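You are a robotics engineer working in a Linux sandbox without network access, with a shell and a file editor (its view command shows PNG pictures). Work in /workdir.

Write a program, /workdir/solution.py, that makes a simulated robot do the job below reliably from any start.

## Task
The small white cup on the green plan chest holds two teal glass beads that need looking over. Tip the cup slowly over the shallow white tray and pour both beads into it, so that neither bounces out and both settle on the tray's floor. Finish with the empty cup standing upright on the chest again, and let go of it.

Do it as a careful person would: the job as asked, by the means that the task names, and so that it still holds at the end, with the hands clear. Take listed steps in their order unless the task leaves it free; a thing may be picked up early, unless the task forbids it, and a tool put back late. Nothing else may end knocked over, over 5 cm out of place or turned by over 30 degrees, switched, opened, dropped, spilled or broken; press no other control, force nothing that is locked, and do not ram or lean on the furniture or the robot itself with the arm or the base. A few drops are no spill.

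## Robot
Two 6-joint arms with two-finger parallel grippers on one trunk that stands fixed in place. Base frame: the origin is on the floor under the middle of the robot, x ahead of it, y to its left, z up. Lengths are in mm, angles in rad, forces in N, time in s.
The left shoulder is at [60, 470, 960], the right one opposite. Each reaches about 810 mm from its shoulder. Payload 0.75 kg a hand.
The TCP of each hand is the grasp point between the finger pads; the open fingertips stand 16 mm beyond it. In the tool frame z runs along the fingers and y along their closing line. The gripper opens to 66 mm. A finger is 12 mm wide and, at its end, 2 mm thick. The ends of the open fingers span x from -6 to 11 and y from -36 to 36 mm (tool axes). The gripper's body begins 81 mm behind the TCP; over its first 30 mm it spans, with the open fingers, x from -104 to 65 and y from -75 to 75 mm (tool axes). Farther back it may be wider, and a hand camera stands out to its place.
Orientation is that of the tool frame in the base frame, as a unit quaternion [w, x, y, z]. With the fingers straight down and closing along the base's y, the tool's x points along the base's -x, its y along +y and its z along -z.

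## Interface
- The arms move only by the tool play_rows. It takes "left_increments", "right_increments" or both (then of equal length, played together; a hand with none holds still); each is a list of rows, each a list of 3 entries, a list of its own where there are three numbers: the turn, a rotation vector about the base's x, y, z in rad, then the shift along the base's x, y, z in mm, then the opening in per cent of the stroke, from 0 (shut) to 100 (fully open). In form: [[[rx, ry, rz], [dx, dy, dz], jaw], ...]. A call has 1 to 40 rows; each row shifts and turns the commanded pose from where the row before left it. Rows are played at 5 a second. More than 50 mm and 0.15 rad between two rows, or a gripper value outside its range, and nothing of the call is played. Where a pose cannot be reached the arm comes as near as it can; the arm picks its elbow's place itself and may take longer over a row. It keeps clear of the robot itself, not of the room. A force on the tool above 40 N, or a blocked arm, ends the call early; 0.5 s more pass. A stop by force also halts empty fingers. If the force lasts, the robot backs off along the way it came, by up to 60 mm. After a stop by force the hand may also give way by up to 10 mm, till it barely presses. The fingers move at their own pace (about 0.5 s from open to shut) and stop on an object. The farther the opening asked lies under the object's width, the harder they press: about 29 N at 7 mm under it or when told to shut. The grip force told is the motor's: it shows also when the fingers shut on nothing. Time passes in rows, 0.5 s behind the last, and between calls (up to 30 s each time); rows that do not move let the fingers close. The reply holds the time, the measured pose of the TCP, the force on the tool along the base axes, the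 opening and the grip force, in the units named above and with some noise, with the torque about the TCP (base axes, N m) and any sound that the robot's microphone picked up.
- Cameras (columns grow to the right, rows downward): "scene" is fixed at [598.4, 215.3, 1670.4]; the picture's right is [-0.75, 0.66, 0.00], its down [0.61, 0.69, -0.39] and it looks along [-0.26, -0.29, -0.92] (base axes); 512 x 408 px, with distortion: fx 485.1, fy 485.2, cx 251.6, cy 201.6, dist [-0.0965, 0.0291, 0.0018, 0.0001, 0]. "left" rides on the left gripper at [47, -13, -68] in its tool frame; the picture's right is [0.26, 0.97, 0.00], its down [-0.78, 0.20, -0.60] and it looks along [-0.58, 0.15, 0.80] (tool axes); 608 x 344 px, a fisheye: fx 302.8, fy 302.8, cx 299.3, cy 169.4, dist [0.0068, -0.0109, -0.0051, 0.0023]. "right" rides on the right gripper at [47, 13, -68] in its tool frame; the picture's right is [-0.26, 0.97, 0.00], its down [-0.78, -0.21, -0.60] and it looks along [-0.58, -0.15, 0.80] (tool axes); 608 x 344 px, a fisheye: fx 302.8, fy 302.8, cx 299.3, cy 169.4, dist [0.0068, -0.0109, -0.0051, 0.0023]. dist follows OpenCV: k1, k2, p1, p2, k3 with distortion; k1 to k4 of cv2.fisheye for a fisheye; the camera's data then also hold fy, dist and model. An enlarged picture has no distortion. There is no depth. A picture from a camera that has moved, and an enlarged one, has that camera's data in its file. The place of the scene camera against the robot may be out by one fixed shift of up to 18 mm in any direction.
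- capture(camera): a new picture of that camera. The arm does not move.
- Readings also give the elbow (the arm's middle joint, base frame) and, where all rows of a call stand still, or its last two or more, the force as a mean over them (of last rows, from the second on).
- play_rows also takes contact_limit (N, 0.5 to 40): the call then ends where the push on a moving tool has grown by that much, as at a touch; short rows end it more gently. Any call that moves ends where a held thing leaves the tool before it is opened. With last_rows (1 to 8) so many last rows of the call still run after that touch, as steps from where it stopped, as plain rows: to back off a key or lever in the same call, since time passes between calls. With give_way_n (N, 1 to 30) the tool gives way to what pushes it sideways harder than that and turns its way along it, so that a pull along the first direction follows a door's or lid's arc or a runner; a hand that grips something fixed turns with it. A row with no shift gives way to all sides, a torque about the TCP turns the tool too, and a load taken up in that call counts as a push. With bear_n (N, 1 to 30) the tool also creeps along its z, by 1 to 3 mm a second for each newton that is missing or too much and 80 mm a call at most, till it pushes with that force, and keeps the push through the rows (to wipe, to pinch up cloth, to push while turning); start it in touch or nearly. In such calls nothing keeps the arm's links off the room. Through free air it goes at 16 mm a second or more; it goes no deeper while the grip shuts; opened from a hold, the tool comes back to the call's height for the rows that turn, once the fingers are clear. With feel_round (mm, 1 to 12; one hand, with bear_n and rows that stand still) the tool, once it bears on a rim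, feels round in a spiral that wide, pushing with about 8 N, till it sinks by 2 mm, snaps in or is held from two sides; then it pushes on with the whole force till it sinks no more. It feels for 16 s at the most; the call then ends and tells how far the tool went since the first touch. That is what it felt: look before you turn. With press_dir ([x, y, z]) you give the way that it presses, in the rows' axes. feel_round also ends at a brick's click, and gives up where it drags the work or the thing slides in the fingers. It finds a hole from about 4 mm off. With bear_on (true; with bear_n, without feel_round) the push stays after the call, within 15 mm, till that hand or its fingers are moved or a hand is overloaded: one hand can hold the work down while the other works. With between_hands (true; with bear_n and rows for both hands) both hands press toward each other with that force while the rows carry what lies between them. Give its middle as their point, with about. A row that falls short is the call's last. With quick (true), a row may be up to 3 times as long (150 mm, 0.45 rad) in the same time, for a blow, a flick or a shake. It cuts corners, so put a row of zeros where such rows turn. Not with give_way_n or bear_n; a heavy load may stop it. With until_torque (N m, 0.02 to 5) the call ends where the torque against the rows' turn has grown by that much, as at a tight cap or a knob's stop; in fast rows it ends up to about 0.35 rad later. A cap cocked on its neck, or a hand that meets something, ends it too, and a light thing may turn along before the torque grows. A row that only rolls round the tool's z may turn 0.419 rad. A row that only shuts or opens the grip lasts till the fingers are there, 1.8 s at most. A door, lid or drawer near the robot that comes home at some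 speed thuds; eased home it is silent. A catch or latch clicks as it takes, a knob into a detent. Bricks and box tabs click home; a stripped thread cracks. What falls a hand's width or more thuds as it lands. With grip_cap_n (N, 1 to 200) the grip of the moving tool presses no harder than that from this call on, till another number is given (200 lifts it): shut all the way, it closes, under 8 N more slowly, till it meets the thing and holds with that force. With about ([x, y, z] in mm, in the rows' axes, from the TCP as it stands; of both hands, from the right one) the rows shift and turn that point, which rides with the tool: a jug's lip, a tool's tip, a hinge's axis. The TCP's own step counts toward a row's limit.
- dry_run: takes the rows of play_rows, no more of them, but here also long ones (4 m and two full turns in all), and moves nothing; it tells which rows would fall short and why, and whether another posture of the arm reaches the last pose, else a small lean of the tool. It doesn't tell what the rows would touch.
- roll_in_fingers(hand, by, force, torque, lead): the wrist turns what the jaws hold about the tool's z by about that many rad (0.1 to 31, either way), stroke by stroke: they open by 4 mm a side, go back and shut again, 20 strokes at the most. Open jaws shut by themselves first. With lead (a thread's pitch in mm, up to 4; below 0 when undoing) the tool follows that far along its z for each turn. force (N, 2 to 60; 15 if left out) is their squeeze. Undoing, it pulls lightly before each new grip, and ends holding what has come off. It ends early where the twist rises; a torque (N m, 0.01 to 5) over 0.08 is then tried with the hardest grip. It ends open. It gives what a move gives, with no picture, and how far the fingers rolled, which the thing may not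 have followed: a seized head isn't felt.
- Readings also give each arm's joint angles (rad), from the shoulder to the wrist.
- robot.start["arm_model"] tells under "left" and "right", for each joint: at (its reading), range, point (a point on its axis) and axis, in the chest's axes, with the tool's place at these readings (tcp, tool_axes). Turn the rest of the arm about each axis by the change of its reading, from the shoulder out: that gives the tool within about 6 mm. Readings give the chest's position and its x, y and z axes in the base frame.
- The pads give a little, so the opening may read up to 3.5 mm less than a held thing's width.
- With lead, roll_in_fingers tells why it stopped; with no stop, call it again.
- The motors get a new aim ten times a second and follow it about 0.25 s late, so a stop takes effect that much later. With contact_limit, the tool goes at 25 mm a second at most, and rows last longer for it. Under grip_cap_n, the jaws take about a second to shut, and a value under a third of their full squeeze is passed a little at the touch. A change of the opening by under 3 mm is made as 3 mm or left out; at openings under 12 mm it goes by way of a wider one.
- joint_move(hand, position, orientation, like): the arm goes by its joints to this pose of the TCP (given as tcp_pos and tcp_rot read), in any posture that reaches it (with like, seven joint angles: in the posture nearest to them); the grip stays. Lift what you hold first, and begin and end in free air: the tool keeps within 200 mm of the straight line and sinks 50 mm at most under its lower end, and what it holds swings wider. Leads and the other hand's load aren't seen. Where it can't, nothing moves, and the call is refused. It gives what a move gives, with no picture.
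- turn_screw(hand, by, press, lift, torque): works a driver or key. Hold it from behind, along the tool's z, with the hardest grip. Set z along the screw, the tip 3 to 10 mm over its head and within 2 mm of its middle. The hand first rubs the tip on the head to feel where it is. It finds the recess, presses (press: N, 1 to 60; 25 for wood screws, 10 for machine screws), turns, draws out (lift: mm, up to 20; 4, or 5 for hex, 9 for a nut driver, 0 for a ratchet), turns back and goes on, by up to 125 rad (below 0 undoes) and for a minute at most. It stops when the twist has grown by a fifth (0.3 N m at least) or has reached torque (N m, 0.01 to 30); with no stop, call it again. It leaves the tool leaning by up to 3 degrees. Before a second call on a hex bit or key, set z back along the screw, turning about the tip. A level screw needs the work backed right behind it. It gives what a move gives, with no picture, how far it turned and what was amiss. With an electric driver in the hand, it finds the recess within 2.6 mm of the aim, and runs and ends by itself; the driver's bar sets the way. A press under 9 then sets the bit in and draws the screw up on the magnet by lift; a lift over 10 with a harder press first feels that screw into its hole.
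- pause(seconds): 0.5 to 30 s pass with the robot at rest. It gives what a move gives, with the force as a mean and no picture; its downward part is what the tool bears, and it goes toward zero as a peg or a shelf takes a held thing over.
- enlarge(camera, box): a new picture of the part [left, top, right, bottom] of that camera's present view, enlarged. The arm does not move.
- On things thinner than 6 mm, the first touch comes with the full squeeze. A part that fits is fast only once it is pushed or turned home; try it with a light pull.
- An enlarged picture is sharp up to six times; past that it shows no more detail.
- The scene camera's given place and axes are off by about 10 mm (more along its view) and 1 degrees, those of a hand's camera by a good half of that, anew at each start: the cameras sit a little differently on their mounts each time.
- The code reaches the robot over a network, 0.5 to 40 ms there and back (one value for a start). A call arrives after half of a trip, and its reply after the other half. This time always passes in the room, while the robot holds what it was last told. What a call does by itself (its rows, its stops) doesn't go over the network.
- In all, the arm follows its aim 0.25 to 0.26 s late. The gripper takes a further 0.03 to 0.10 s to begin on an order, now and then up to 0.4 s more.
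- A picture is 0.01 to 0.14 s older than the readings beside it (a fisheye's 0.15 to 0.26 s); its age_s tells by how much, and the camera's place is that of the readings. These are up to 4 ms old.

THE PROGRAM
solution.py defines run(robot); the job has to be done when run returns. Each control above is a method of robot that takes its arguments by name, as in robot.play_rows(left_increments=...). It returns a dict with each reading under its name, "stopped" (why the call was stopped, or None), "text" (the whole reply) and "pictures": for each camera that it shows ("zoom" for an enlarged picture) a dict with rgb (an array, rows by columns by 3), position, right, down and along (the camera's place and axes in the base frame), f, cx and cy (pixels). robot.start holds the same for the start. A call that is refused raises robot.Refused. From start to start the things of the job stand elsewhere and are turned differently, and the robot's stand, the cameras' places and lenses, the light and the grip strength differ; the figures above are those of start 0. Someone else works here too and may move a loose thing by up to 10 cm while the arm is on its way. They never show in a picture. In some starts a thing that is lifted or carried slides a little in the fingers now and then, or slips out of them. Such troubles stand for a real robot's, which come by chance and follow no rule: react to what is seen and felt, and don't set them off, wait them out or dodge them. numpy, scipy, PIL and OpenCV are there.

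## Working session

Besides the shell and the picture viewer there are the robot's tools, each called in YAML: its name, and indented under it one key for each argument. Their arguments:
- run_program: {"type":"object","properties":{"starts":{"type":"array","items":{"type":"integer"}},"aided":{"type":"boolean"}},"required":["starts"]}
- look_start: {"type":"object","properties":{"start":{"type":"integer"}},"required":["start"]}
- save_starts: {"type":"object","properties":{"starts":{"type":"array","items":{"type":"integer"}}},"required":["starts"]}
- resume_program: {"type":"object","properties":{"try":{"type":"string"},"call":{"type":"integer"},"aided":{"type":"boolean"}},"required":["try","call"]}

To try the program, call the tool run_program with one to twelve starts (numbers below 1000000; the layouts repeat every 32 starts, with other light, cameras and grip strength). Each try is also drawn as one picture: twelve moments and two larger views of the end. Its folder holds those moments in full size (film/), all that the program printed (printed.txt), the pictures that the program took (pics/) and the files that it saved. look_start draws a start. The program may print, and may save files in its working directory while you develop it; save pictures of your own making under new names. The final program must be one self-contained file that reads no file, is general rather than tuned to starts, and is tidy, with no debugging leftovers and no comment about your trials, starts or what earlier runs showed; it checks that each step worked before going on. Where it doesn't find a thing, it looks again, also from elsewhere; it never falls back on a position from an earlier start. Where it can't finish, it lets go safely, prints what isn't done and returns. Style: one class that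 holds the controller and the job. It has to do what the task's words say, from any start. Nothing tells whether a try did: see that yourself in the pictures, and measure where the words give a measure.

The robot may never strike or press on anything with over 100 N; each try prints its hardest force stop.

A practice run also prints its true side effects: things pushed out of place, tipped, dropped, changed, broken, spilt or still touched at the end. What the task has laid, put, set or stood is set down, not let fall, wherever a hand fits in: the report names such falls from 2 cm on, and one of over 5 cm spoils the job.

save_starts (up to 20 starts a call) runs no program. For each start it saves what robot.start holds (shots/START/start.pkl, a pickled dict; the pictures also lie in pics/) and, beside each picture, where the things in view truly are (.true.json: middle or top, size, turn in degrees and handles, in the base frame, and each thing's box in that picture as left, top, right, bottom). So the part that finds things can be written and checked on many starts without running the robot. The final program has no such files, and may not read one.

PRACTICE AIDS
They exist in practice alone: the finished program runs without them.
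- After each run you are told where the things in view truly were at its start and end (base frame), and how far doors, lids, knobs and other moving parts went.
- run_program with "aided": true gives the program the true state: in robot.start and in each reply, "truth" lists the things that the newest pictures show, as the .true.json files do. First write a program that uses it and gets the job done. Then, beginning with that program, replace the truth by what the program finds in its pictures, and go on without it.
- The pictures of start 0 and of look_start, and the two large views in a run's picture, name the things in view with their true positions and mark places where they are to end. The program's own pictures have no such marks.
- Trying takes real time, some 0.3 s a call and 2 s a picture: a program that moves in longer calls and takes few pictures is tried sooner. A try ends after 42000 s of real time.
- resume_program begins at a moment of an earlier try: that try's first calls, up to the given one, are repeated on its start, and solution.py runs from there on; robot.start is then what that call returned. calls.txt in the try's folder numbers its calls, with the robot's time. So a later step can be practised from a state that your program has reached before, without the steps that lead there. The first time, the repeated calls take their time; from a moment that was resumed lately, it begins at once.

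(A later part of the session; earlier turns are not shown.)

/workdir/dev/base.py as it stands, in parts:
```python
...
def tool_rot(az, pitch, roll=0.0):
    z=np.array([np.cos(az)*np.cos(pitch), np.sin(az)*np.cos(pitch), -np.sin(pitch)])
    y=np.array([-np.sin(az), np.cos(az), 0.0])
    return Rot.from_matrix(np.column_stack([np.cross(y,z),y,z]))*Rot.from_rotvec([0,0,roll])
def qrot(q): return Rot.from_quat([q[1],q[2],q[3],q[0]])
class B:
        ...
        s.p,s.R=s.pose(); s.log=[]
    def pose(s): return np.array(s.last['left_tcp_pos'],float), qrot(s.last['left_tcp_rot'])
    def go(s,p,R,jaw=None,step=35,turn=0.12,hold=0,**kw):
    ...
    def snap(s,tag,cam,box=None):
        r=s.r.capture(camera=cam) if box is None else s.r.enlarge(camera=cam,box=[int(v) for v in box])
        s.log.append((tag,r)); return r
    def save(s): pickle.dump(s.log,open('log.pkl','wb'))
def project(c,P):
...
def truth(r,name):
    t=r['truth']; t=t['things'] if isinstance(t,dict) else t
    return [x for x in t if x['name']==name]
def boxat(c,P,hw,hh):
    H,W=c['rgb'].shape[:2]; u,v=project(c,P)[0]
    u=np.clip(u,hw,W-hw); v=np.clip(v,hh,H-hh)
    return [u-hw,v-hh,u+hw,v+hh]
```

View /workdir/dev/m.png

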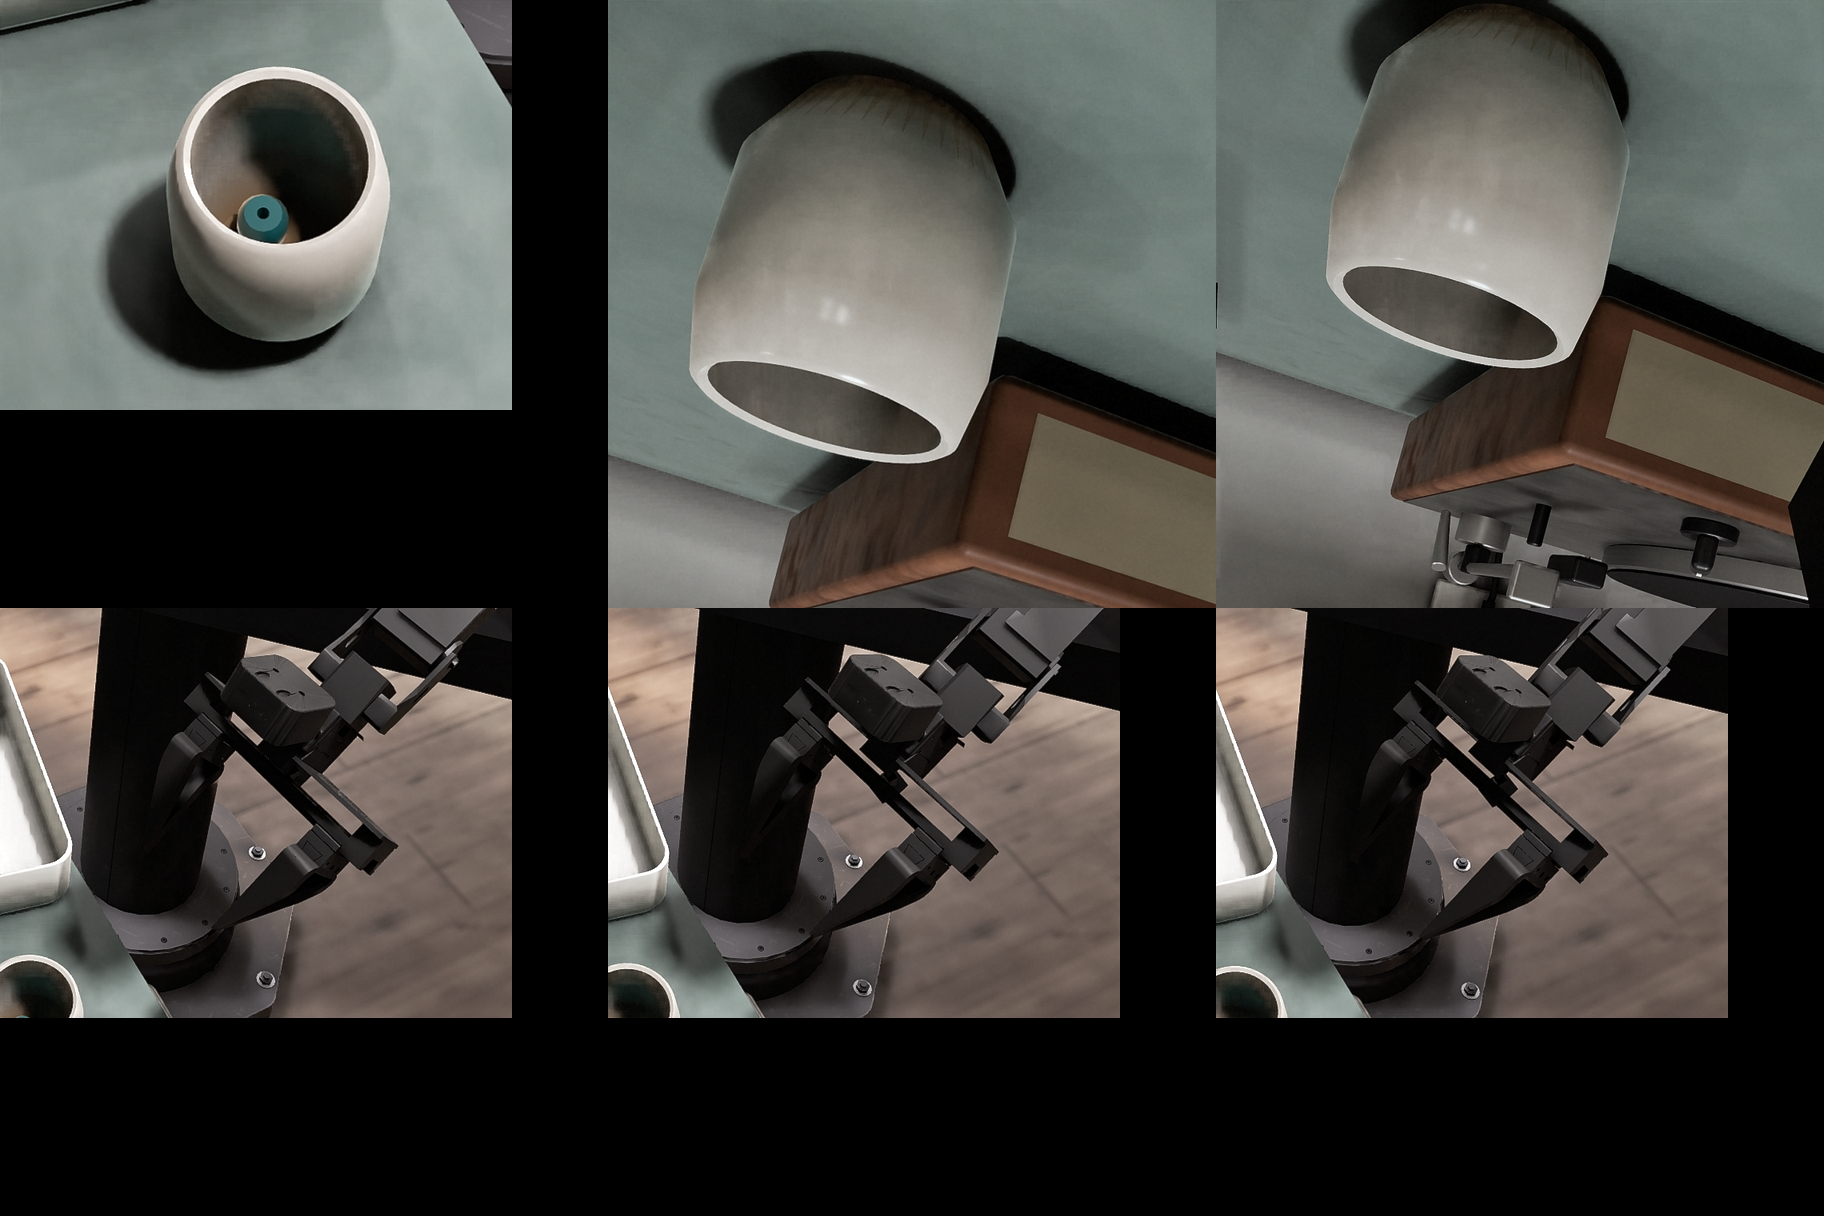

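```bash
cd /workdir; cat > dev/prof.py <<'E'
import json,cv2,numpy as np
from scipy.optimize import least_squares
from scipy.ndimage import map_coordinates
from scipy.spatial.transform import Rotation as Rot
f='runs/005_start30/pics/006_zoom'
c={k:np.array(v) for k,v in json.load(open(f+'.json')).items()}
im=cv2.imread(f+'.png'); print(c)
g=cv2.GaussianBlur(im.astype(np.float32),(0,0),1.0)
# outline
lab=cv2.cvtColor(im,cv2.COLOR_BGR2LAB)
e=cv2.Canny(cv2.GaussianBlur(im,(0,0),1.2),12,30)
big=cv2.resize(im,None,fx=2,fy=2,interpolation=cv2.INTER_CUBIC)
big[cv2.resize(e,None,fx=2,fy=2,interpolation=cv2.INTER_NEAREST)>0]//=2
for v in range(0,608,50):
    cv2.putText(big,str(v),(2*v,1000),0,0.5,(0,255,255)); cv2.line(big,(2*v,1005),(2*v,1020),(0,255,255)); cv2.putText(big,str(v),(100,2*v),0,0.5,(0,255,255)); cv2.line(big,(130,2*v),(150,2*v),(0,255,255))
cv2.imwrite('dev/m.png',big[100:1030,90:900])
np.save('dev/e.npy',e)
E
python3 dev/prof.py
```

```text
{'position': array([435.4, 167.9, 903.5]), 'right': array([ 0.4654,  0.8618, -0.2015]), 'down': array([0.1668, 0.1383, 0.9763]), 'along': array([ 0.8692, -0.488 , -0.0793]), 'f': array(1049.2), 'cx': array(330.), 'cy': array(675.3), 'age_s': array(0.228)}
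```

View /workdir/dev/m.png

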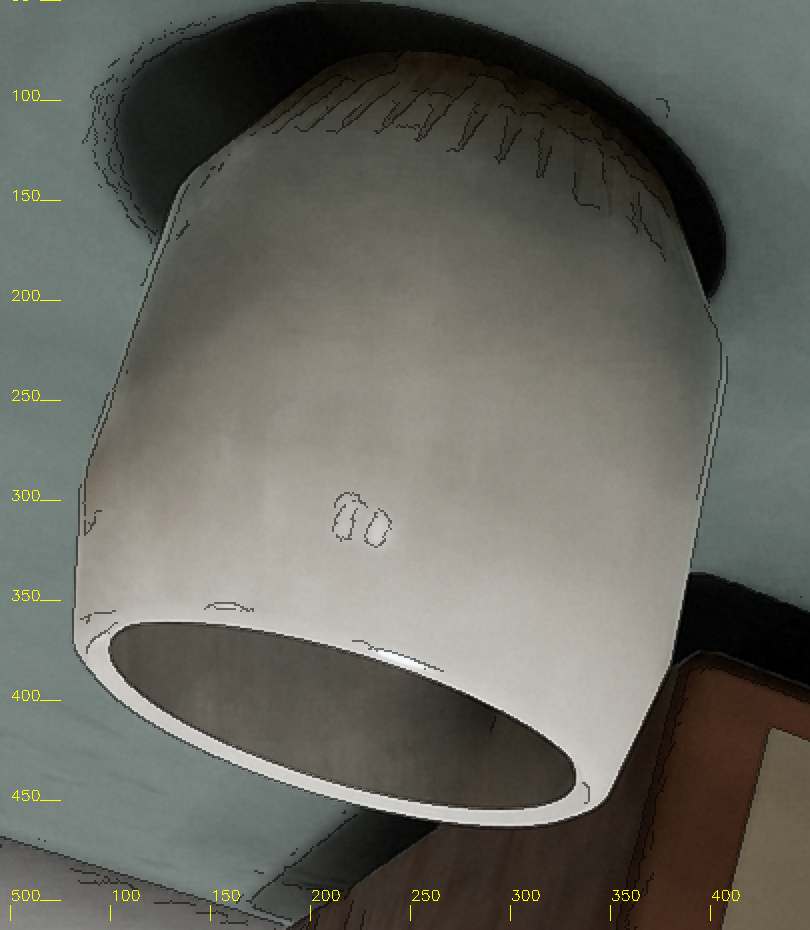

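```bash
cd /workdir; cat > dev/prof2.py <<'E'
import json,cv2,numpy as np
from scipy.optimize import least_squares
from scipy.spatial.transform import Rotation as Rot
np.set_printoptions(precision=2,suppress=True)
f='runs/005_start30/pics/006_zoom'
c={k:np.array(v) for k,v in json.load(open(f+'.json')).items()}
def ray(p):
    p=(np.array(p,float)+[90,100])/2
    d=c['along']+np.outer((p[:,0]-c['cx'])/c['f'],c['right'])+np.outer((p[:,1]-c['cy'])/c['f'],c['down']); return d/np.linalg.norm(d,axis=1)[:,None]
inner=ray([(108, 650), (150, 623), (250, 627), (400, 667), (520, 722), (577, 777), (550, 806), (450, 807), (300, 775), (170, 718)])
outer=ray([(100,688),(200,752),(300,790),(400,817),(500,828),(580,816)])
L=ray([(74,640),(85,475),(182,178),(330,65)]);R=ray([(608,797),(672,662),(723,350),(668,185)])
def sil(d,o):
    t=-(o[:2]@d[:,:2].T)/(d[:,:2]**2).sum(1); P=o+t[:,None]*d; return np.hypot(P[:,0],P[:,1]),P[:,2]
def res(x):
    o=x[:3]; Q=Rot.from_rotvec([x[3],x[4],0])
    def circ(d): d=Q.apply(d); P=o+d*((64-o[2])/d[:,2])[:,None]; return np.hypot(P[:,0],P[:,1])
    a,b=sil(Q.apply(L),o),sil(Q.apply(R),o)
    return np.r_[circ(inner)-x[5],circ(outer)-x[6],(a[0]-b[0])[:3],(a[1]-b[1])[:3]*.3,(a[0][2]+b[0][2]-67)*3]
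x=least_squares(res,np.r_[c['position']-[629,35,776],0,0,25,28]).x
print(x,np.degrees(x[3:5]),c['position']-[629,35,776],res(x))
Q=Rot.from_rotvec([x[3],x[4],0]); print(sil(Q.apply(L),x[:3]),sil(Q.apply(R),x[:3]))
E
python3 dev/prof2.py
```

```text
[-192.44  155.44  138.33   -0.03    0.02   27.53   33.41] [-1.55  0.98] [-193.6  132.9  127.5] [ 0.7   0.75  0.05 -0.93 -0.21  0.99  0.68 -1.07 -0.82 -0.15 -0.85  0.4
  0.48  1.07  0.08 -1.18 -0.36 -0.5   0.52 -0.04 -0.28  0.29 -0.05]
(array([32.13, 35.62, 33.75, 20.82]), array([ 64.45,  45.88,   8.33, -12.34])) (array([32.49, 36.12, 33.23, 21.94]), array([ 64.57,  46.82,   7.37, -11.79]))
```

```bash
cd /workdir; sed -i 's/(a\[0\]\[2\]+b\[0\]\[2\]-67)/(a[0][1]+b[0][1]-67)/' dev/prof2.py; python3 dev/prof2.py
```

```text
[-179.71  145.16  133.39   -0.03    0.02   25.72   31.2 ] [-1.56  0.98] [-193.6  132.9  127.5] [ 0.65  0.7   0.05 -0.86 -0.19  0.92  0.63 -1.   -0.76 -0.14 -0.8   0.38
  0.45  1.    0.07 -1.11 -0.34 -0.47  0.49 -0.03 -0.26  0.27 -0.04]
(array([30.  , 33.26, 31.52, 19.44]), array([64.42, 47.07, 12.02, -7.29])) (array([30.34, 33.73, 31.03, 20.49]), array([64.53, 47.95, 11.11, -6.78]))
```

```bash
cd /workdir; cat > dev/prof3.py <<'E'
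import json,cv2,numpy as np
from scipy.optimize import least_squares
from scipy.ndimage import map_coordinates, gaussian_filter
from scipy.spatial.transform import Rotation as Rot
np.set_printoptions(precision=2,suppress=True,linewidth=170)
def ring(f,seed,zc):
    c={k:np.array(v) for k,v in json.load(open(f+'.json')).items()}
    im=cv2.imread(f+'.png'); g=gaussian_filter(im.mean(2),0.8)
    (cx,cy),(a,b),an=cv2.fitEllipse(np.array(seed,np.float32)); an=np.radians(an)
    t=np.linspace(0,2*np.pi,60,endpoint=False); M=np.array([[np.cos(an),-np.sin(an)],[np.sin(an),np.cos(an)]])
    P=np.c_[a/2*np.cos(t),b/2*np.sin(t)]@M.T+[cx,cy]; N=np.c_[b*np.cos(t),a*np.sin(t)]@M.T; N/=np.linalg.norm(N,axis=1)[:,None]
    s=np.arange(-5,5,.1); S=P[:,None]+s[None,:,None]*N[:,None]; v=map_coordinates(g,[S[...,1],S[...,0]],order=3)
    k=np.gradient(v,axis=1).argmax(1); P=P+s[k][:,None]*N
    d=c['along']+np.outer((P[:,0]-c['cx'])/c['f'],c['right'])+np.outer((P[:,1]-c['cy'])/c['f'],c['down'])
    def res(x):
        D=Rot.from_rotvec([x[2],x[3],0]).apply(d); Q=c['position']+D*((zc-c['position'][2])/D[:,2])[:,None]
        return np.hypot(Q[:,0]-x[0],Q[:,1]-x[1])/x[4]*25-25
    r=least_squares(res,[629,35,0,0,25]); print(r.x,np.degrees(r.x[2:4]),r.fun.std()); print(r.fun[::3]); print('unrot',least_squares(lambda y:res([y[0],y[1],0,0,y[2]]),[629,35,25]).x)
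ring('runs/005_start30/pics/006_zoom',(np.array([(108, 650), (150, 623), (250, 627), (400, 667), (520, 722), (577, 777), (550, 806), (450, 807), (300, 775), (170, 718)])+[90,100])/2,840)
ring('runs/005_start30/pics/001_zoom',[(190,160),(280,80),(368,160),(280,243),(215,103),(345,218)],840)
ring('runs/004_start23/pics/001_zoom',[(147,200),(260,101),(347,180),(235,280),(185,127),(310,250)],840)
E
python3 dev/prof3.py
```

```text
[584.42 152.6    0.68   1.31 167.18] [38.69 75.22] 0.4249422914836373
[-0.27 -0.09  0.11  0.3   0.45  0.54  0.61  0.6   0.52  0.4   0.24  0.06 -0.12 -0.29 -0.43 -0.54 -0.58 -0.59 -0.53 -0.43]
unrot [ 1649996.58 -3321222.42  3708273.36]
[627.7   45.9    0.01   0.    25.48] [0.5  0.16] 0.02589303587438946
[ 0.01  0.03  0.01 -0.05  0.06  0.02 -0.05 -0.   -0.01  0.03  0.01 -0.   -0.02  0.02  0.01  0.08 -0.01 -0.01 -0.01  0.  ]
unrot [629.56  40.46  25.48]
[1058.37 -453.34    0.75    0.11 1234.96] [42.94  6.55] 0.2884032571333168
[ 0.4   0.35  0.27  0.17  0.04 -0.08 -0.2  -0.3  -0.37 -0.41 -0.4  -0.36 -0.28 -0.17 -0.05  0.08  0.2   0.3   0.37  0.4 ]
unrot [  -7655.03 -898982.91  899140.11]
```

```bash
cd /workdir; python3 - <<'E'
s=open('dev/prof3.py').read()
s=s.replace("    r=least_squares(res,[629,35,0,0,25]);","    Q=c['position']+d*((zc-c['position'][2])/d[:,2])[:,None]; m=Q.mean(0)\n    r=least_squares(res,[m[0],m[1],0,0,25],x_scale=[1,1,.002,.002,1]);").replace("[629,35,25]","[m[0],m[1],25]")
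open('dev/prof3.py','w').write(s)
E
python3 dev/prof3.py
```

```text
[615.57  22.07  -0.05  -0.    26.24] [-2.63 -0.01] 0.24205504850465295
[ 0.24  0.05 -0.12 -0.26 -0.24 -0.03  0.41  0.32 -0.06 -0.16 -0.23 -0.23 -0.13  0.26  0.5  -0.05 -0.29 -0.35 -0.09  0.17]
unrot [598.5   38.93  22.79]
[627.7   45.9    0.01   0.    25.48] [0.5  0.16] 0.02589303587429792
[ 0.01  0.03  0.01 -0.05  0.06  0.02 -0.05 -0.   -0.01  0.03  0.01 -0.   -0.02  0.02  0.01  0.08 -0.01 -0.01 -0.01  0.  ]
unrot [629.56  40.46  25.48]
[635.9  118.48  -0.    -0.01  26.26] [-0.01 -0.49] 0.025794201584684526
[ 0.01  0.    0.01  0.02 -0.01  0.04 -0.03 -0.01  0.02 -0.05  0.05 -0.02  0.01  0.01 -0.01 -0.   -0.02  0.08 -0.02 -0.03]
unrot [630.09 118.91  26.24]
```

```bash
cd /workdir; cat >> dev/base.py <<'E'
SH=np.array([60,470,960.]);UP=np.hypot(300,60);FO=300.;HA=199.7;KINK=np.arctan2(60,300)
def ik(p,R,sign=1):
    w=np.array(p)-R.apply([0,0,HA])-SH; h=np.hypot(w[0],w[1]); D=np.linalg.norm(w)
    if D>UP+FO-1: return None
    q1=-np.arctan2(w[1],w[0]); th=np.arctan2(h,w[2])
    a=np.arccos((UP**2+D*D-FO**2)/(2*UP*D)); b=np.arccos((FO**2+D*D-UP**2)/(2*FO*D))
    q2=th-a-KINK; q3=th+b-q2
    M=((Rot.from_euler('ZY',[-q1,q2+q3])).inv()*R).as_matrix()
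    q5=sign*np.arccos(np.clip(M[2,2],-1,1))
    q4=-np.arctan2(sign*M[1,2],sign*M[0,2]); q6=-np.arctan2(sign*M[2,1],-sign*M[2,0])
    return np.array([q1,q2,0,q3,q4,q5,q6])
def wq(R): x,y,z,w=R.as_quat(); return [w,x,y,z]
def jm(b,p,R,sign=1):
    q=ik(p,R,sign); print('want',q.round(2).tolist())
    b.last=b.r.joint_move(hand='left',position=list(map(float,p)),orientation=wq(R),like=q.tolist())
    b.p,b.R=np.array(p,float),R; a,c=b.pose()
    print('JM t',b.last['clock'],b.last['stopped'],'err',a-p,np.degrees((c*R.inv()).as_rotvec()),b.last['left_joint angles'])
E
cat dev/base.py > solution.py; cat >> solution.py <<'E'
def run(robot):
    b=B(robot)
    sc=robot.start['pictures']['scene']
    P=np.array([600,200,1150.]); az=np.arctan2(P[1]-470,P[0]-60); d=np.array([np.cos(az),np.sin(az),0])
    v=P-d*60-sc['position']; v/=np.linalg.norm(v)
    z=d-v*(d@v); z/=np.linalg.norm(z)
    R0=Rot.from_matrix(np.column_stack([v,np.cross(z,v),z]))
    b.go(P-d*60+[0,0,-30],tool_rot(az,np.radians(60)))
    b.jaw=100
    jm(b,P,R0,-1)
    for roll,jaw in ((0,100),(0,8),(90,8),(165,8)):
        R=R0*Rot.from_rotvec([0,0,np.radians(roll)])
        b.go(P,R,jaw=jaw,hold=3)
        b.snap('grip','scene',boxat(sc,P-z*90,135,135)); b.log.append(('pose',b.last))
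        b.snap('grip','scene',boxat(sc,P-z*30,65,65))
        if roll==0: b.snap('cam','left')
    b.save()
E
```

```text
(no output)
```

run_program:
  starts: [7]
  aided: true

```text
start 7: the program crashed; ended at 2 s after 2 calls; force stops 0; side effects: none; picture: runs/006_start7/film.png
truly, at the start (base frame, mm): glazed cup middle [629.0, 106.0, 808.0], turned 45.0 degrees; developing tray middle [441.0, -55.0, 801.0], turned -127.0 degrees; barrel bead middle [636.0, 112.0, 787.0], turned 45.0 degrees; barrel bead middle [623.0, 100.0, 787.0], turned 45.0 degrees; light box power switch middle [439.0, -213.0, 789.0], turned to -0.0 degrees (shut 0.0, open 50.0)
truly, at the end (base frame, mm): glazed cup middle [629.0, 106.0, 808.0], turned 45.0 degrees; developing tray middle [441.0, -55.0, 801.0], turned -127.0 degrees; barrel bead middle [636.0, 112.0, 787.0], turned 45.0 degrees; barrel bead middle [623.0, 100.0, 787.0], turned 45.0 degrees; light box power switch middle [439.0, -213.0, 789.0], turned to -0.0 degrees (shut 0.0, open 50.0); record player speed dial middle [806.0, 134.0, 857.0], turned to 0.0 degrees (shut 0.0, open 60.0)
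truly, parts that move: light box power switch turns from 0 (shut) to 50 (open) degrees: -0 at the start, -0 to -0 on the way, -0 at the end; record player speed dial turns from 0 (shut) to 60 (open) degrees: 0 at the start, 0 to 0 on the way, 0 at the end
t 1.9 cmd [ 546.3  226.8 1120. ] err [-4.6  1.2 -1.8] rot err [-0.1  1.  -0.2] F [-18.6, 9.4, -10.5] w 66.1 0.1 q [0.461, 0.312, 0.0, 1.038, 0.012, 1.283, -0.005]
want [0.46, 0.25, 0.0, 1.74, -0.01, -0.6, -0.02]
Traceback (most recent call last):
  File "solution.py", line 75, in run
    jm(b,P,R0,-1)
    ~~^^^^^^^^^^^
  File "solution.py", line 63, in jm
    b.last=b.r.joint_move(hand='left',position=list(map(float,p)),orientation=wq(R),like=q.tolist())
           ~~~~~~~~~~~~~~^^^^^^^^^^^^^^^^^^^^^^^^^^^^^^^^^^^^^^^^^^^^^^^^^^^^^^^^^^^^^^^^^^^^^^^^^^^
Refused: it found no way there; nothing moved
```

```bash
cd /workdir; cat >> dev/base.py <<'E'
def dry(b,path):
    rows=[];p,R=b.p,b.R
    for a,c in path:
        rows.append([list((c*R.inv()).as_rotvec()),list(np.array(a,float)-p),b.jaw]); p,R=np.array(a,float),c
    r=b.r.dry_run(left_increments=rows); print('DRY',r['text']); return r
E
cat dev/base.py > solution.py; cat >> solution.py <<'E'
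def run(robot):
    b=B(robot)
    sc=robot.start['pictures']['scene']
    P=np.array([600,200,1150.]); az=np.arctan2(P[1]-470,P[0]-60); d=np.array([np.cos(az),np.sin(az),0])
    v=P-d*60-sc['position']; v/=np.linalg.norm(v)
    z=d-v*(d@v); z/=np.linalg.norm(z)
    R0=Rot.from_matrix(np.column_stack([v,np.cross(z,v),z]))
    b.go(P-d*60+[0,0,-30],tool_rot(az,np.radians(60)))
    r=dry(b,[(P,R0)]); print(r.keys())
    dry(b,[(P,tool_rot(az,-.2))])
    dry(b,[(P,tool_rot(az+.05,-.2))])
    dry(b,[(P,tool_rot(az+.4,.3)),(P,tool_rot(az+.3,-.2))])
    for P2,R2,sg in ((P,R0,-1),(P,tool_rot(az,-.1),-1),(P,tool_rot(az+.3,-.1),-1),(P,tool_rot(az,.15),-1),(P,tool_rot(az+.3,-.1),1)):
        try: jm(b,P2,R2,sg); break
        except robot.Refused as e: print('REF',e)
    q=b.last['left_joint angles']
    if q[5]>0 :
        W=b.p-b.R.apply([0,0,HA])
        for pit in (40,20,0,-20):
            R=tool_rot(az,np.radians(pit)); b.go(W+R.apply([0,0,HA]),R); print(b.last['text'][-300:])
    dry(b,[(P,R0)])
    for roll,jaw in ((0,100),(0,8),(90,8),(165,8)):
        R=R0*Rot.from_rotvec([0,0,np.radians(roll)])
        b.go(P,R,jaw=jaw,hold=3)
        b.snap('grip','scene',boxat(sc,P-z*90,135,135)); b.log.append(('pose',b.last))
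        b.snap('grip','scene',boxat(sc,P-z*30,65,65))
        if roll==0: b.snap('cam','left')
    b.save()
E
```

```text
(no output)
```

run_program:
  starts: [7]
  aided: true

```text
start 7: the program ran to its end; ended at 15 s after 22 calls; force stops 0; side effects: none; picture: runs/007_start7/film.png
truly, at the start (base frame, mm): glazed cup middle [629.0, 106.0, 808.0], turned 45.0 degrees; developing tray middle [441.0, -55.0, 801.0], turned -127.0 degrees; barrel bead middle [636.0, 112.0, 787.0], turned 45.0 degrees; barrel bead middle [623.0, 100.0, 787.0], turned 45.0 degrees; light box power switch middle [439.0, -213.0, 789.0], turned to -0.0 degrees (shut 0.0, open 50.0)
truly, at the end (base frame, mm): glazed cup middle [629.0, 106.0, 808.0], turned 45.0 degrees; developing tray middle [441.0, -55.0, 801.0], turned -127.0 degrees; barrel bead middle [636.0, 112.0, 787.0], turned 45.0 degrees; barrel bead middle [623.0, 100.0, 787.0], turned 45.0 degrees; record player speed dial middle [806.0, 134.0, 857.0], turned to 0.0 degrees (shut 0.0, open 60.0); light box power switch middle [439.0, -213.0, 789.0], turned to -0.0 degrees (shut 0.0, open 50.0)
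truly, parts that move: light box power switch turns from 0 (shut) to 50 (open) degrees: -0 at the start, -0 to -0 on the way, -0 at the end; record player speed dial turns from 0 (shut) to 60 (open) degrees: 0 at the start, 0 to 0 on the way, 0 at the end; record player tone arm turns from 0 (shut) to 32 (open) degrees: 0 at the start, 0 to 0 on the way, 0 at the end; record player cue lever turns from 0 (shut) to 50 (open) degrees: 0 at the start, 0 to 0 on the way, 0 at the end
t 1.9 cmd [ 546.3  226.8 1120. ] err [-4.6  1.3 -1.6] rot err [-0.2  1.2 -0.2] F [-18.5, 9.5, -10.4] w 66.1 0.1 q [0.461, 0.316, 0.0, 1.031, 0.016, 1.29, -0.005]
DRY left hand would fall short: row 1 (row 1: the arm can't take that pose from this posture; short by 23.0 mm and 0.436 rad; another posture of the arm reaches the last pose)
dict_keys(['stopped', 'text', 'left hand would fall short', 'truth', 'pictures'])
DRY left hand would fall short: row 1 (row 1: the arm can't take that pose from this posture; short by 23.0 mm and 0.436 rad; another posture of the arm reaches the last pose)
DRY left hand would fall short: row 1 (row 1: the arm can't take that pose from this posture; short by 24.0 mm and 0.454 rad; another posture of the arm reaches the last pose)
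DRY every row is in reach
want [0.46, 0.25, 0.0, 1.74, -0.01, -0.6, -0.02]
REF it found no way there; nothing moved
want [0.46, 0.23, 0.0, 1.72, -0.0, -0.47, 0.0]
JM t 4.7 None err [  7.6  -2.5 -26.9] [1.4 2.7 0.1] [0.463, 0.269, 0.0, 1.712, 0.007, -0.457, -0.009]
DRY every row is in reach
t 6.0 cmd [ 600.  200. 1150.] err [  2.1  -2.1 -10.5] rot err [ 0.4  1.2 -0.2] F [7.9, -3.0, 5.4] w 66.1 0.1 q [0.463, 0.269, 0.0, 1.735, -0.014, -0.59, -0.012]
t 7.8 cmd [ 600.  200. 1150.] err [  1.9  -1.8 -10.5] rot err [ 0.6  1.  -0.2] F [1.6, -0.9, 1.9] w 5.9 0.0 q [0.461, 0.269, 0.0, 1.737, -0.021, -0.595, -0.012]
t 11.8 cmd [ 600.  200. 1150.] err [  2.2  -1.  -11.2] rot err [ 0.6  1.1 -0.1] F [-0.7, -0.4, 1.4] w 5.9 0.1 q [0.461, 0.269, 0.0, 1.738, -0.014, -0.595, -1.588]
t 15.2 cmd [ 600.  200. 1150.] err [  2.2  -0.8 -11.3] rot err [ 0.5  1.2 -0.1] F [-2.7, 0.6, -0.1] w 5.9 0.1 q [0.461, 0.269, 0.0, 1.738, -0.014, -0.597, -2.894]
```

```bash
cd /workdir; cat > dev/geo.py <<'E'
import pickle,sys,cv2,numpy as np
sys.path.insert(0,'dev'); from base import *
L=pickle.load(open('runs/007_start7/log.pkl','rb'))
out=[];i=0
items=[x for x in L if x[0]!='cam']
for k in range(4):
    big,pose,small=[items[3*k+j][1] for j in range(3)]
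    p=np.array(pose['left_tcp_pos']);R=qrot(pose['left_tcp_rot'])
    c=big['pictures']['zoom']
    ax=R.apply([1,0,0]) if k==2 else R.apply([0,1,0])
    if k==0: continue
    zz,aa=np.meshgrid(np.arange(-215,35,.4),np.arange(-115,115,.4))
    P=p+zz.reshape(-1,1)*R.apply([0,0,1])+aa.reshape(-1,1)*ax
    uv=project(c,P).astype(np.float32).reshape(*zz.shape,2)
    im=cv2.remap(c['rgb'],uv[...,0],uv[...,1],cv2.INTER_CUBIC)
    im=(255*(im/255.)**.55).astype(np.uint8)
    for z in range(-200,35,20):
        x=int((z+215)/.4); cv2.putText(im,str(z),(x-14,12),0,.4,(255,255,0))
        for a in range(-100,115,20):
            y=int((a+115)/.4); cv2.circle(im,(x,y),1,(255,0,0) if a else (0,255,0),-1); cv2.putText(im,str(a),(0,y+4),0,.4,(255,255,0))
    out.append(im)
cv2.imwrite('dev/m.png',np.hstack(out)[...,::-1])
E
python3 dev/geo.py
```

```text
(no output)
```

View /workdir/dev/m.png

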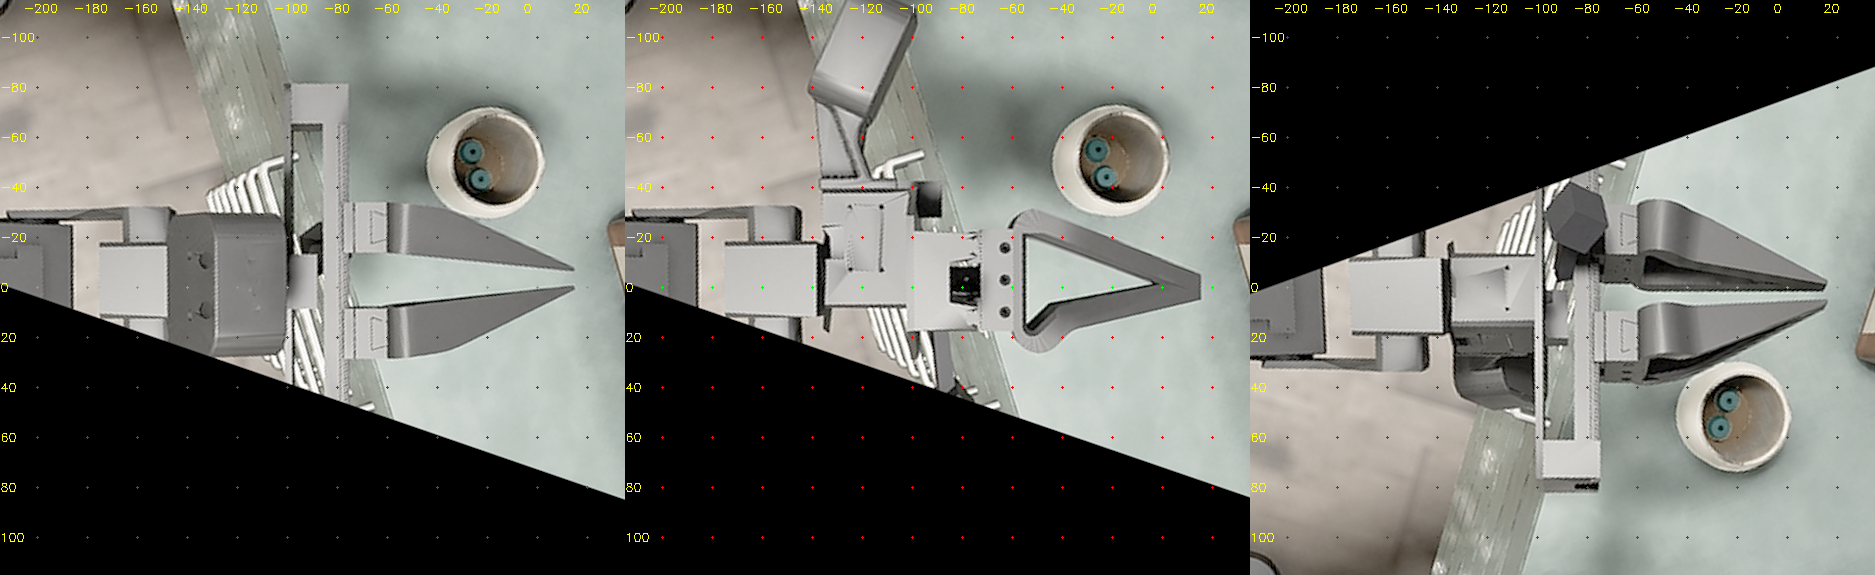

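```bash
cd /workdir; cat >> dev/base.py <<'E'
Z=np.array([0,0,1.])
def hdir(az): return np.array([np.cos(az),np.sin(az),0])
def pinch(top,az,gam,side=1,depth=14,t=7,lean=np.radians(16),r=25):
    a=hdir(az); l=side*hdir(az+np.pi/2)
    n=np.cos(lean)*l+np.sin(lean)*Z; g=np.sin(lean)*l-np.cos(lean)*Z
    z=np.cos(gam)*g+np.sin(gam)*a; y=side*n; x=np.cross(y,z)
    return top+l*r+depth*g+t*a-6*x-16*z, Rot.from_matrix(np.column_stack([x,y,z]))
def settle(b,p,R,n=3,tol=1.0):
    for i in range(n):
        a,c=b.pose()
        if np.linalg.norm(a-p)<tol: break
        b.go(b.p+(p-a),R*c.inv()*b.R)
E
cat > dev/t.py <<'E'
import sys; sys.path.insert(0,'dev'); from base import *
for cup,tray in (([629,106,840],[477,-23]),([629,35,840],[503,-88]),([665,141,840],[499,1]),([629,106,840],[429,-47])):
    cup=np.array(cup,float); az=np.arctan2(cup[1]-470,cup[0]-60)
    for da in (0,15,30):
        p,R=pinch(cup,az+np.radians(da),np.radians(45)); print(da,p,np.degrees(ik(p,R)), np.degrees(ik(p+[0,0,70],R)))
    u=R.inv().apply(Z); print(u.round(2))
    T=np.r_[tray,860]+35*hdir(np.radians(135))
    for a,pi,ro in ((-20,43,20),(-20,25,40),(-25,10,70),(-30,0,100),(-30,0,150),(-30,0,200),(-35,-10,200)):
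        Q=tool_rot(np.radians(a),np.radians(pi),np.radians(ro)); print('   ',a,pi,ro,np.degrees(ik(T,Q)),'tilt',np.degrees(np.arccos(Q.apply(u)[2])).round())
E
python3 dev/t.py
```

```text
0 [642.2 126.7 841.5] [ 34.1  49.1   0.   67.5 -36.   21.4  23.7] [ 34.1  43.    0.   64.7 -26.2  29.   12.9]
15 [636.4 129.4 841.5] [ 37.9  51.3   0.   63.  -48.8  34.7  47.2] [ 37.9  45.5   0.   60.  -40.8  40.9  37.1]
30 [630.  130.5 841.5] [ 41.   56.4   0.   52.8 -49.9  50.8  57.7] [ 41.   51.2   0.   49.2 -45.1  56.8  49.7]
[-0.7  0.3 -0.7]
    -20 43 20 [ 58.6  39.    0.   83.  -58.9  32.2  63.1] tilt 2.0
    -20 25 40 [  61.3   41.     0.    91.5 -103.9   38.1   87.9] tilt 23.0
    -25 10 70 [  60.9   45.     0.    96.7 -131.8   50.9   82. ] tilt 53.0
    -30 0 100 [  59.2   48.9    0.    98.1 -146.3   61.7   62.4] tilt 81.0
    -30 0 150 [  59.2   48.9    0.    98.1 -146.3   61.7   12.4] tilt 117.0
    -30 0 200 [  59.2   48.9    0.    98.1 -146.3   61.7  -37.6] tilt 137.0
    -35 -10 200 [  57.    54.1    0.    96.8 -157.3   73.   -31. ] tilt 147.0
0 [643.9  54.6 841.5] [ 38.8  58.9   0.   47.9 -25.3  29.8  11.9] [ 38.8  54.    0.   43.8 -20.2  38.    5.7]
15 [638.3  57.7 841.5] [ 42.3  62.4   0.   40.9 -39.   42.4  34.5] [ 42.3  58.1   0.   35.8 -33.7  50.   26.9]AttributeError: 'NoneType' object has no attribute 'degrees'

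The above exception was the direct cause of the following exception:

Traceback (most recent call last):
  File "/workdir/dev/t.py", line 5, in <module>
    p,R=pinch(cup,az+np.radians(da),np.radians(45)); print(da,p,np.degrees(ik(p,R)), np.degrees(ik(p+[0,0,70],R)))
                                                                ~~~~~~~~~~^^^^^^^^^
TypeError: loop of ufunc does not support argument 0 of type NoneType which has no callable degrees method
```

```bash
cd /workdir; cat dev/base.py > solution.py; cat >> solution.py <<'E'
def run(robot):
    b=B(robot)
    sc=robot.start['pictures']['scene']
    def show(tag,P,h=60):
        r=b.snap(tag,'scene',boxat(sc,P,h,h)); 
        print(tag,[(t['name'][:6],t['centre'],t.get('tilt')) for t in r['truth'] if t['name'] in('glazed cup','barrel bead','developing tray')]); return r
    cup=np.array(truth(robot.start,'glazed cup')[0]['centre'])+[0,0,32]
    tray=np.array(truth(robot.start,'developing tray')[0]['centre'])
    az=np.arctan2(cup[1]-470,cup[0]-60)
    p,R=pinch(cup,az+np.radians(10),np.radians(45))
    b.go(p+[-40,25,150],R)
    b.snap('h','left')
    r=show('pre',cup)
    cup=np.array(truth(r,'glazed cup')[0]['centre'])+[0,0,32]
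    p,R=pinch(cup,az+np.radians(10),np.radians(45))
    b.go(p+[0,0,60],R);b.snap('h','left')
    b.go(p+[0,0,30],R,jaw=50); settle(b,p+[0,0,30],R); b.snap('h','left')
    b.go(b.p-[0,0,30],b.R,step=8); settle(b,p,R); b.snap('h','left'); show('down',cup,42)
    b.go(b.p,b.R,jaw=0,hold=3); b.snap('h','left'); show('shut',cup,42)
    b.go(b.p+[0,0,25],b.R,step=5); b.snap('h','left'); show('lift',cup,42)
    b.go(b.p+[0,0,55],b.R,step=10)
    u=R.inv().apply(Z)
    T=np.r_[tray[:2],915]+25*hdir(np.radians(135))
    for a,pi,ro,z in ((-25,40,20,915),(-20,25,40,915),(-25,10,70,910),(-30,0,100,900),(-30,0,120,890),(-30,0,135,885),(-30,0,150,880),(-30,0,165,875),(-30,0,180,875),(-30,0,200,875),(-32,-5,200,880),(-35,-10,200,885),(-30,0,150,895),(-25,10,70,915),(-20,25,40,915)):
        Q=tool_rot(np.radians(a),np.radians(pi),np.radians(ro)); T[2]=z
        b.go(T,Q,step=15,turn=.05); print('TILT',np.degrees(np.arccos(b.pose()[1].apply(u)[2])).round(), [l for l in b.last['text'].split('\n') if 'sound' in l or 'hear' in l])
        if ro>=120: show('pour',T,60)
        if ro in (150,200): b.snap('h','left')
    b.go(p+[0,0,80],R,step=15,turn=.06)
    b.go(p+[0,0,20],R,step=15); b.snap('h','left')
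    b.go(p+[0,0,0],R,step=4); show('set',cup,42)
    b.go(b.p,b.R,jaw=50,hold=3)
    b.go(b.p+[0,0,60],b.R,step=10); show('end',cup,42)
    b.save()
E
```

```text
(no output)
```

run_program:
  starts: [25]
  aided: true

```text
start 25: the program ran to its end; ended at 65 s after 60 calls; force stops 0; side effects: none; picture: runs/008_start25/film.png
truly, at the start (base frame, mm): glazed cup middle [629.0, 106.0, 808.0], turned 45.0 degrees; developing tray middle [488.0, 10.0, 801.0], turned -136.0 degrees; barrel bead middle [636.0, 112.0, 787.0], turned 45.0 degrees; barrel bead middle [623.0, 100.0, 787.0], turned 45.0 degrees; light box power switch middle [439.0, -213.0, 789.0], turned to -0.0 degrees (shut 0.0, open 50.0)
truly, at the end (base frame, mm): glazed cup middle [632.0, 109.0, 808.0], turned 51.0 degrees; developing tray middle [488.0, 10.0, 801.0], turned -136.0 degrees; barrel bead middle [638.0, 116.0, 787.0], turned 57.0 degrees; barrel bead middle [625.0, 101.0, 787.0], turned 49.0 degrees; record player speed dial middle [806.0, 134.0, 857.0], turned to 0.0 degrees (shut 0.0, open 60.0); plan chest prints drawer middle [743.0, 63.0, 702.0], slid to 0.0 (shut 0.0, open 403.0); plan chest postcards drawer middle [743.0, 63.0, 604.0], slid to 0.0 (shut 0.0, open 403.0); record player cue lever middle [898.0, -47.0, 876.0], turned to 0.0 degrees (shut 0.0, open 50.0); record player tone arm middle [921.0, -22.0, 883.0], turned to 0.0 degrees (shut 0.0, open 32.0); tracing sheet middle [608.0, -226.0, 812.0], turned 45.0 degrees; light box middle [608.0, -226.0, 793.0], turned -135.0 degrees; record player middle [990.0, 127.0, 823.0], turned -135.0 degrees; light box power switch middle [439.0, -213.0, 789.0], turned to -0.0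 degrees (shut 0.0, open 50.0); plan chest paintings drawer middle [743.0, 63.0, 506.0], slid to 0.0 (shut 0.0, open 403.0); record player platter middle [1025.0, 162.0, 858.0], turned to 0.0 degrees (shut 0.0, open 360.0)
truly, parts that move: light box power switch turns from 0 (shut) to 50 (open) degrees: -0 at the start, -0 to -0 on the way, -0 at the end; record player speed dial turns from 0 (shut) to 60 (open) degrees: 0 at the start, 0 to 0 on the way, 0 at the end; plan chest prints drawer slides from 0 (shut) to 403 (open) mm: 0 at the start, 0 to 0 on the way, 0 at the end; record player cue lever turns from 0 (shut) to 50 (open) degrees: 0 at the start, 0 to 0 on the way, 0 at the end; record player tone arm turns from 0 (shut) to 32 (open) degrees: 0 at the start, 0 to 0 on the way, 0 at the end; plan chest postcards drawer slides from 0 (shut) to 403 (open) mm: 0 at the start, 0 to 0 on the way, 0 at the end; record player platter turns from 0 (shut) to 360 (open) degrees: 0 at the start, 0 to 0 on the way, 0 at the end; plan chest paintings drawer slides from 0 (shut) to 403 (open) mm: 0 at the start, 0 to 0 on the way, 0 at the end
13.0, 787.0], 0), ('barrel', [622.0, 100.0, 787.0], 0)]
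t 39.8 cmd [470.3  27.7 880. ] err [-2.9  1.6 -0.8] rot err [1.  1.4 0.9] F [-3.7, 4.7, 7.3] w 0.0 25.2 q [0.958, 0.806, 0.0, 1.794, -2.683, 1.136, -0.583]
TILT 140.0 []
pour [('glazed', [629.0, 106.0, 808.0], 0), ('develo', [488.0, 10.0, 801.0], 0), ('barrel', [635.0, 113.0, 787.0], 0), ('barrel', [622.0, 100.0, 787.0], 0)]
t 41.0 cmd [470.3  27.7 885. ] err [-3.4  1.4 -0.4] rot err [1.1 1.7 1.2] F [-6.1, 7.3, 9.0] w 0.0 25.0 q [0.937, 0.834, 0.0, 1.792, -2.779, 1.227, -0.529]
TILT 145.0 []
pour [('glazed', [629.0, 106.0, 808.0], 0), ('develo', [488.0, 10.0, 801.0], 0), ('barrel', [635.0, 113.0, 787.0], 0), ('barrel', [622.0, 100.0, 787.0], 0)]
t 45.2 cmd [470.3  27.7 895. ] err [ -1.5   3.7 -17.1] rot err [2.7 2.2 0.5] F [7.6, -10.3, -12.4] w 0.0 24.5 q [0.965, 0.749, 0.0, 1.806, -2.597, 0.995, 0.209]
TILT 115.0 []
pour [('glazed', [629.0, 106.0, 808.0], 0), ('develo', [488.0, 10.0, 801.0], 0), ('barrel', [635.0, 113.0, 787.0], 0), ('barrel', [622.0, 100.0, 787.0], 0)]
t 51.6 cmd [470.3  27.7 915. ] err [ -4.2   3.6 -20.6] rot err [ 2.7  2.2 -1.2] F [0.1, -2.1, -9.9] w 0.0 24.4 q [0.991, 0.634, 0.0, 1.792, -2.337, 0.766, 1.386]
TILT 52.0 []
t 54.9 cmd [470.3  27.7 915. ] err [ -4.2   5.1 -22.8] rot err [ 2.2  1.8 -1.2] F [-0.9, -0.5, -8.8] w 0.0 24.8 q [1.002, 0.586, 0.0, 1.681, -1.758, 0.576, 1.4]
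TILT 22.0 []
t 58.3 cmd [638.4 128.7 921.5] err [-4.2  0.8 -1.3] rot err [-0.2  0.6 -1. ] F [-18.5, 14.3, -0.2] w 0.0 25.1 q [0.637, 0.747, 0.0, 1.101, -0.614, 0.635, 0.487]
t 59.6 cmd [638.4 128.7 861.5] err [-2.7  0.1  4.8] rot err [-0.6  0.4 -0.7] F [2.3, -3.2, 5.6] w 0.0 25.4 q [0.637, 0.826, 0.0, 1.147, -0.735, 0.536, 0.639]
t 61.2 cmd [638.4 128.7 841.5] err [-2.5  0.5  4. ] rot err [-0.6  0.4 -0.7] F [0.4, -2.1, 5.9] w 0.0 25.2 q [0.637, 0.859, 0.0, 1.154, -0.785, 0.506, 0.696]
set [('glazed', [629.0, 106.0, 808.0], 0), ('develo', [488.0, 10.0, 801.0], 0), ('barrel', [635.0, 113.0, 787.0], 0), ('barrel', [622.0, 100.0, 787.0], 0)]
t 62.8 cmd [638.4 128.7 841.5] err [-1.2  0.5  7. ] rot err [-0.7 -0.  -0.6] F [-2.9, 2.0, 7.1] w 32.6 0.0 q [0.635, 0.857, 0.0, 1.154, -0.792, 0.504, 0.703]
t 64.5 cmd [638.4 128.7 901.5] err [ -6.    4.8 -30.6] rot err [ 1.1  2.7 -0.7] F [-0.8, 1.9, -8.6] w 33.0 0.1 q [0.634, 0.817, 0.0, 1.124, -0.651, 0.599, 0.538]
end [('glazed', [632.0, 109.0, 808.0], 0), ('develo', [488.0, 10.0, 801.0], 0), ('barrel', [638.0, 116.0, 787.0], 0), ('barrel', [625.0, 101.0, 787.0], 0)]
```

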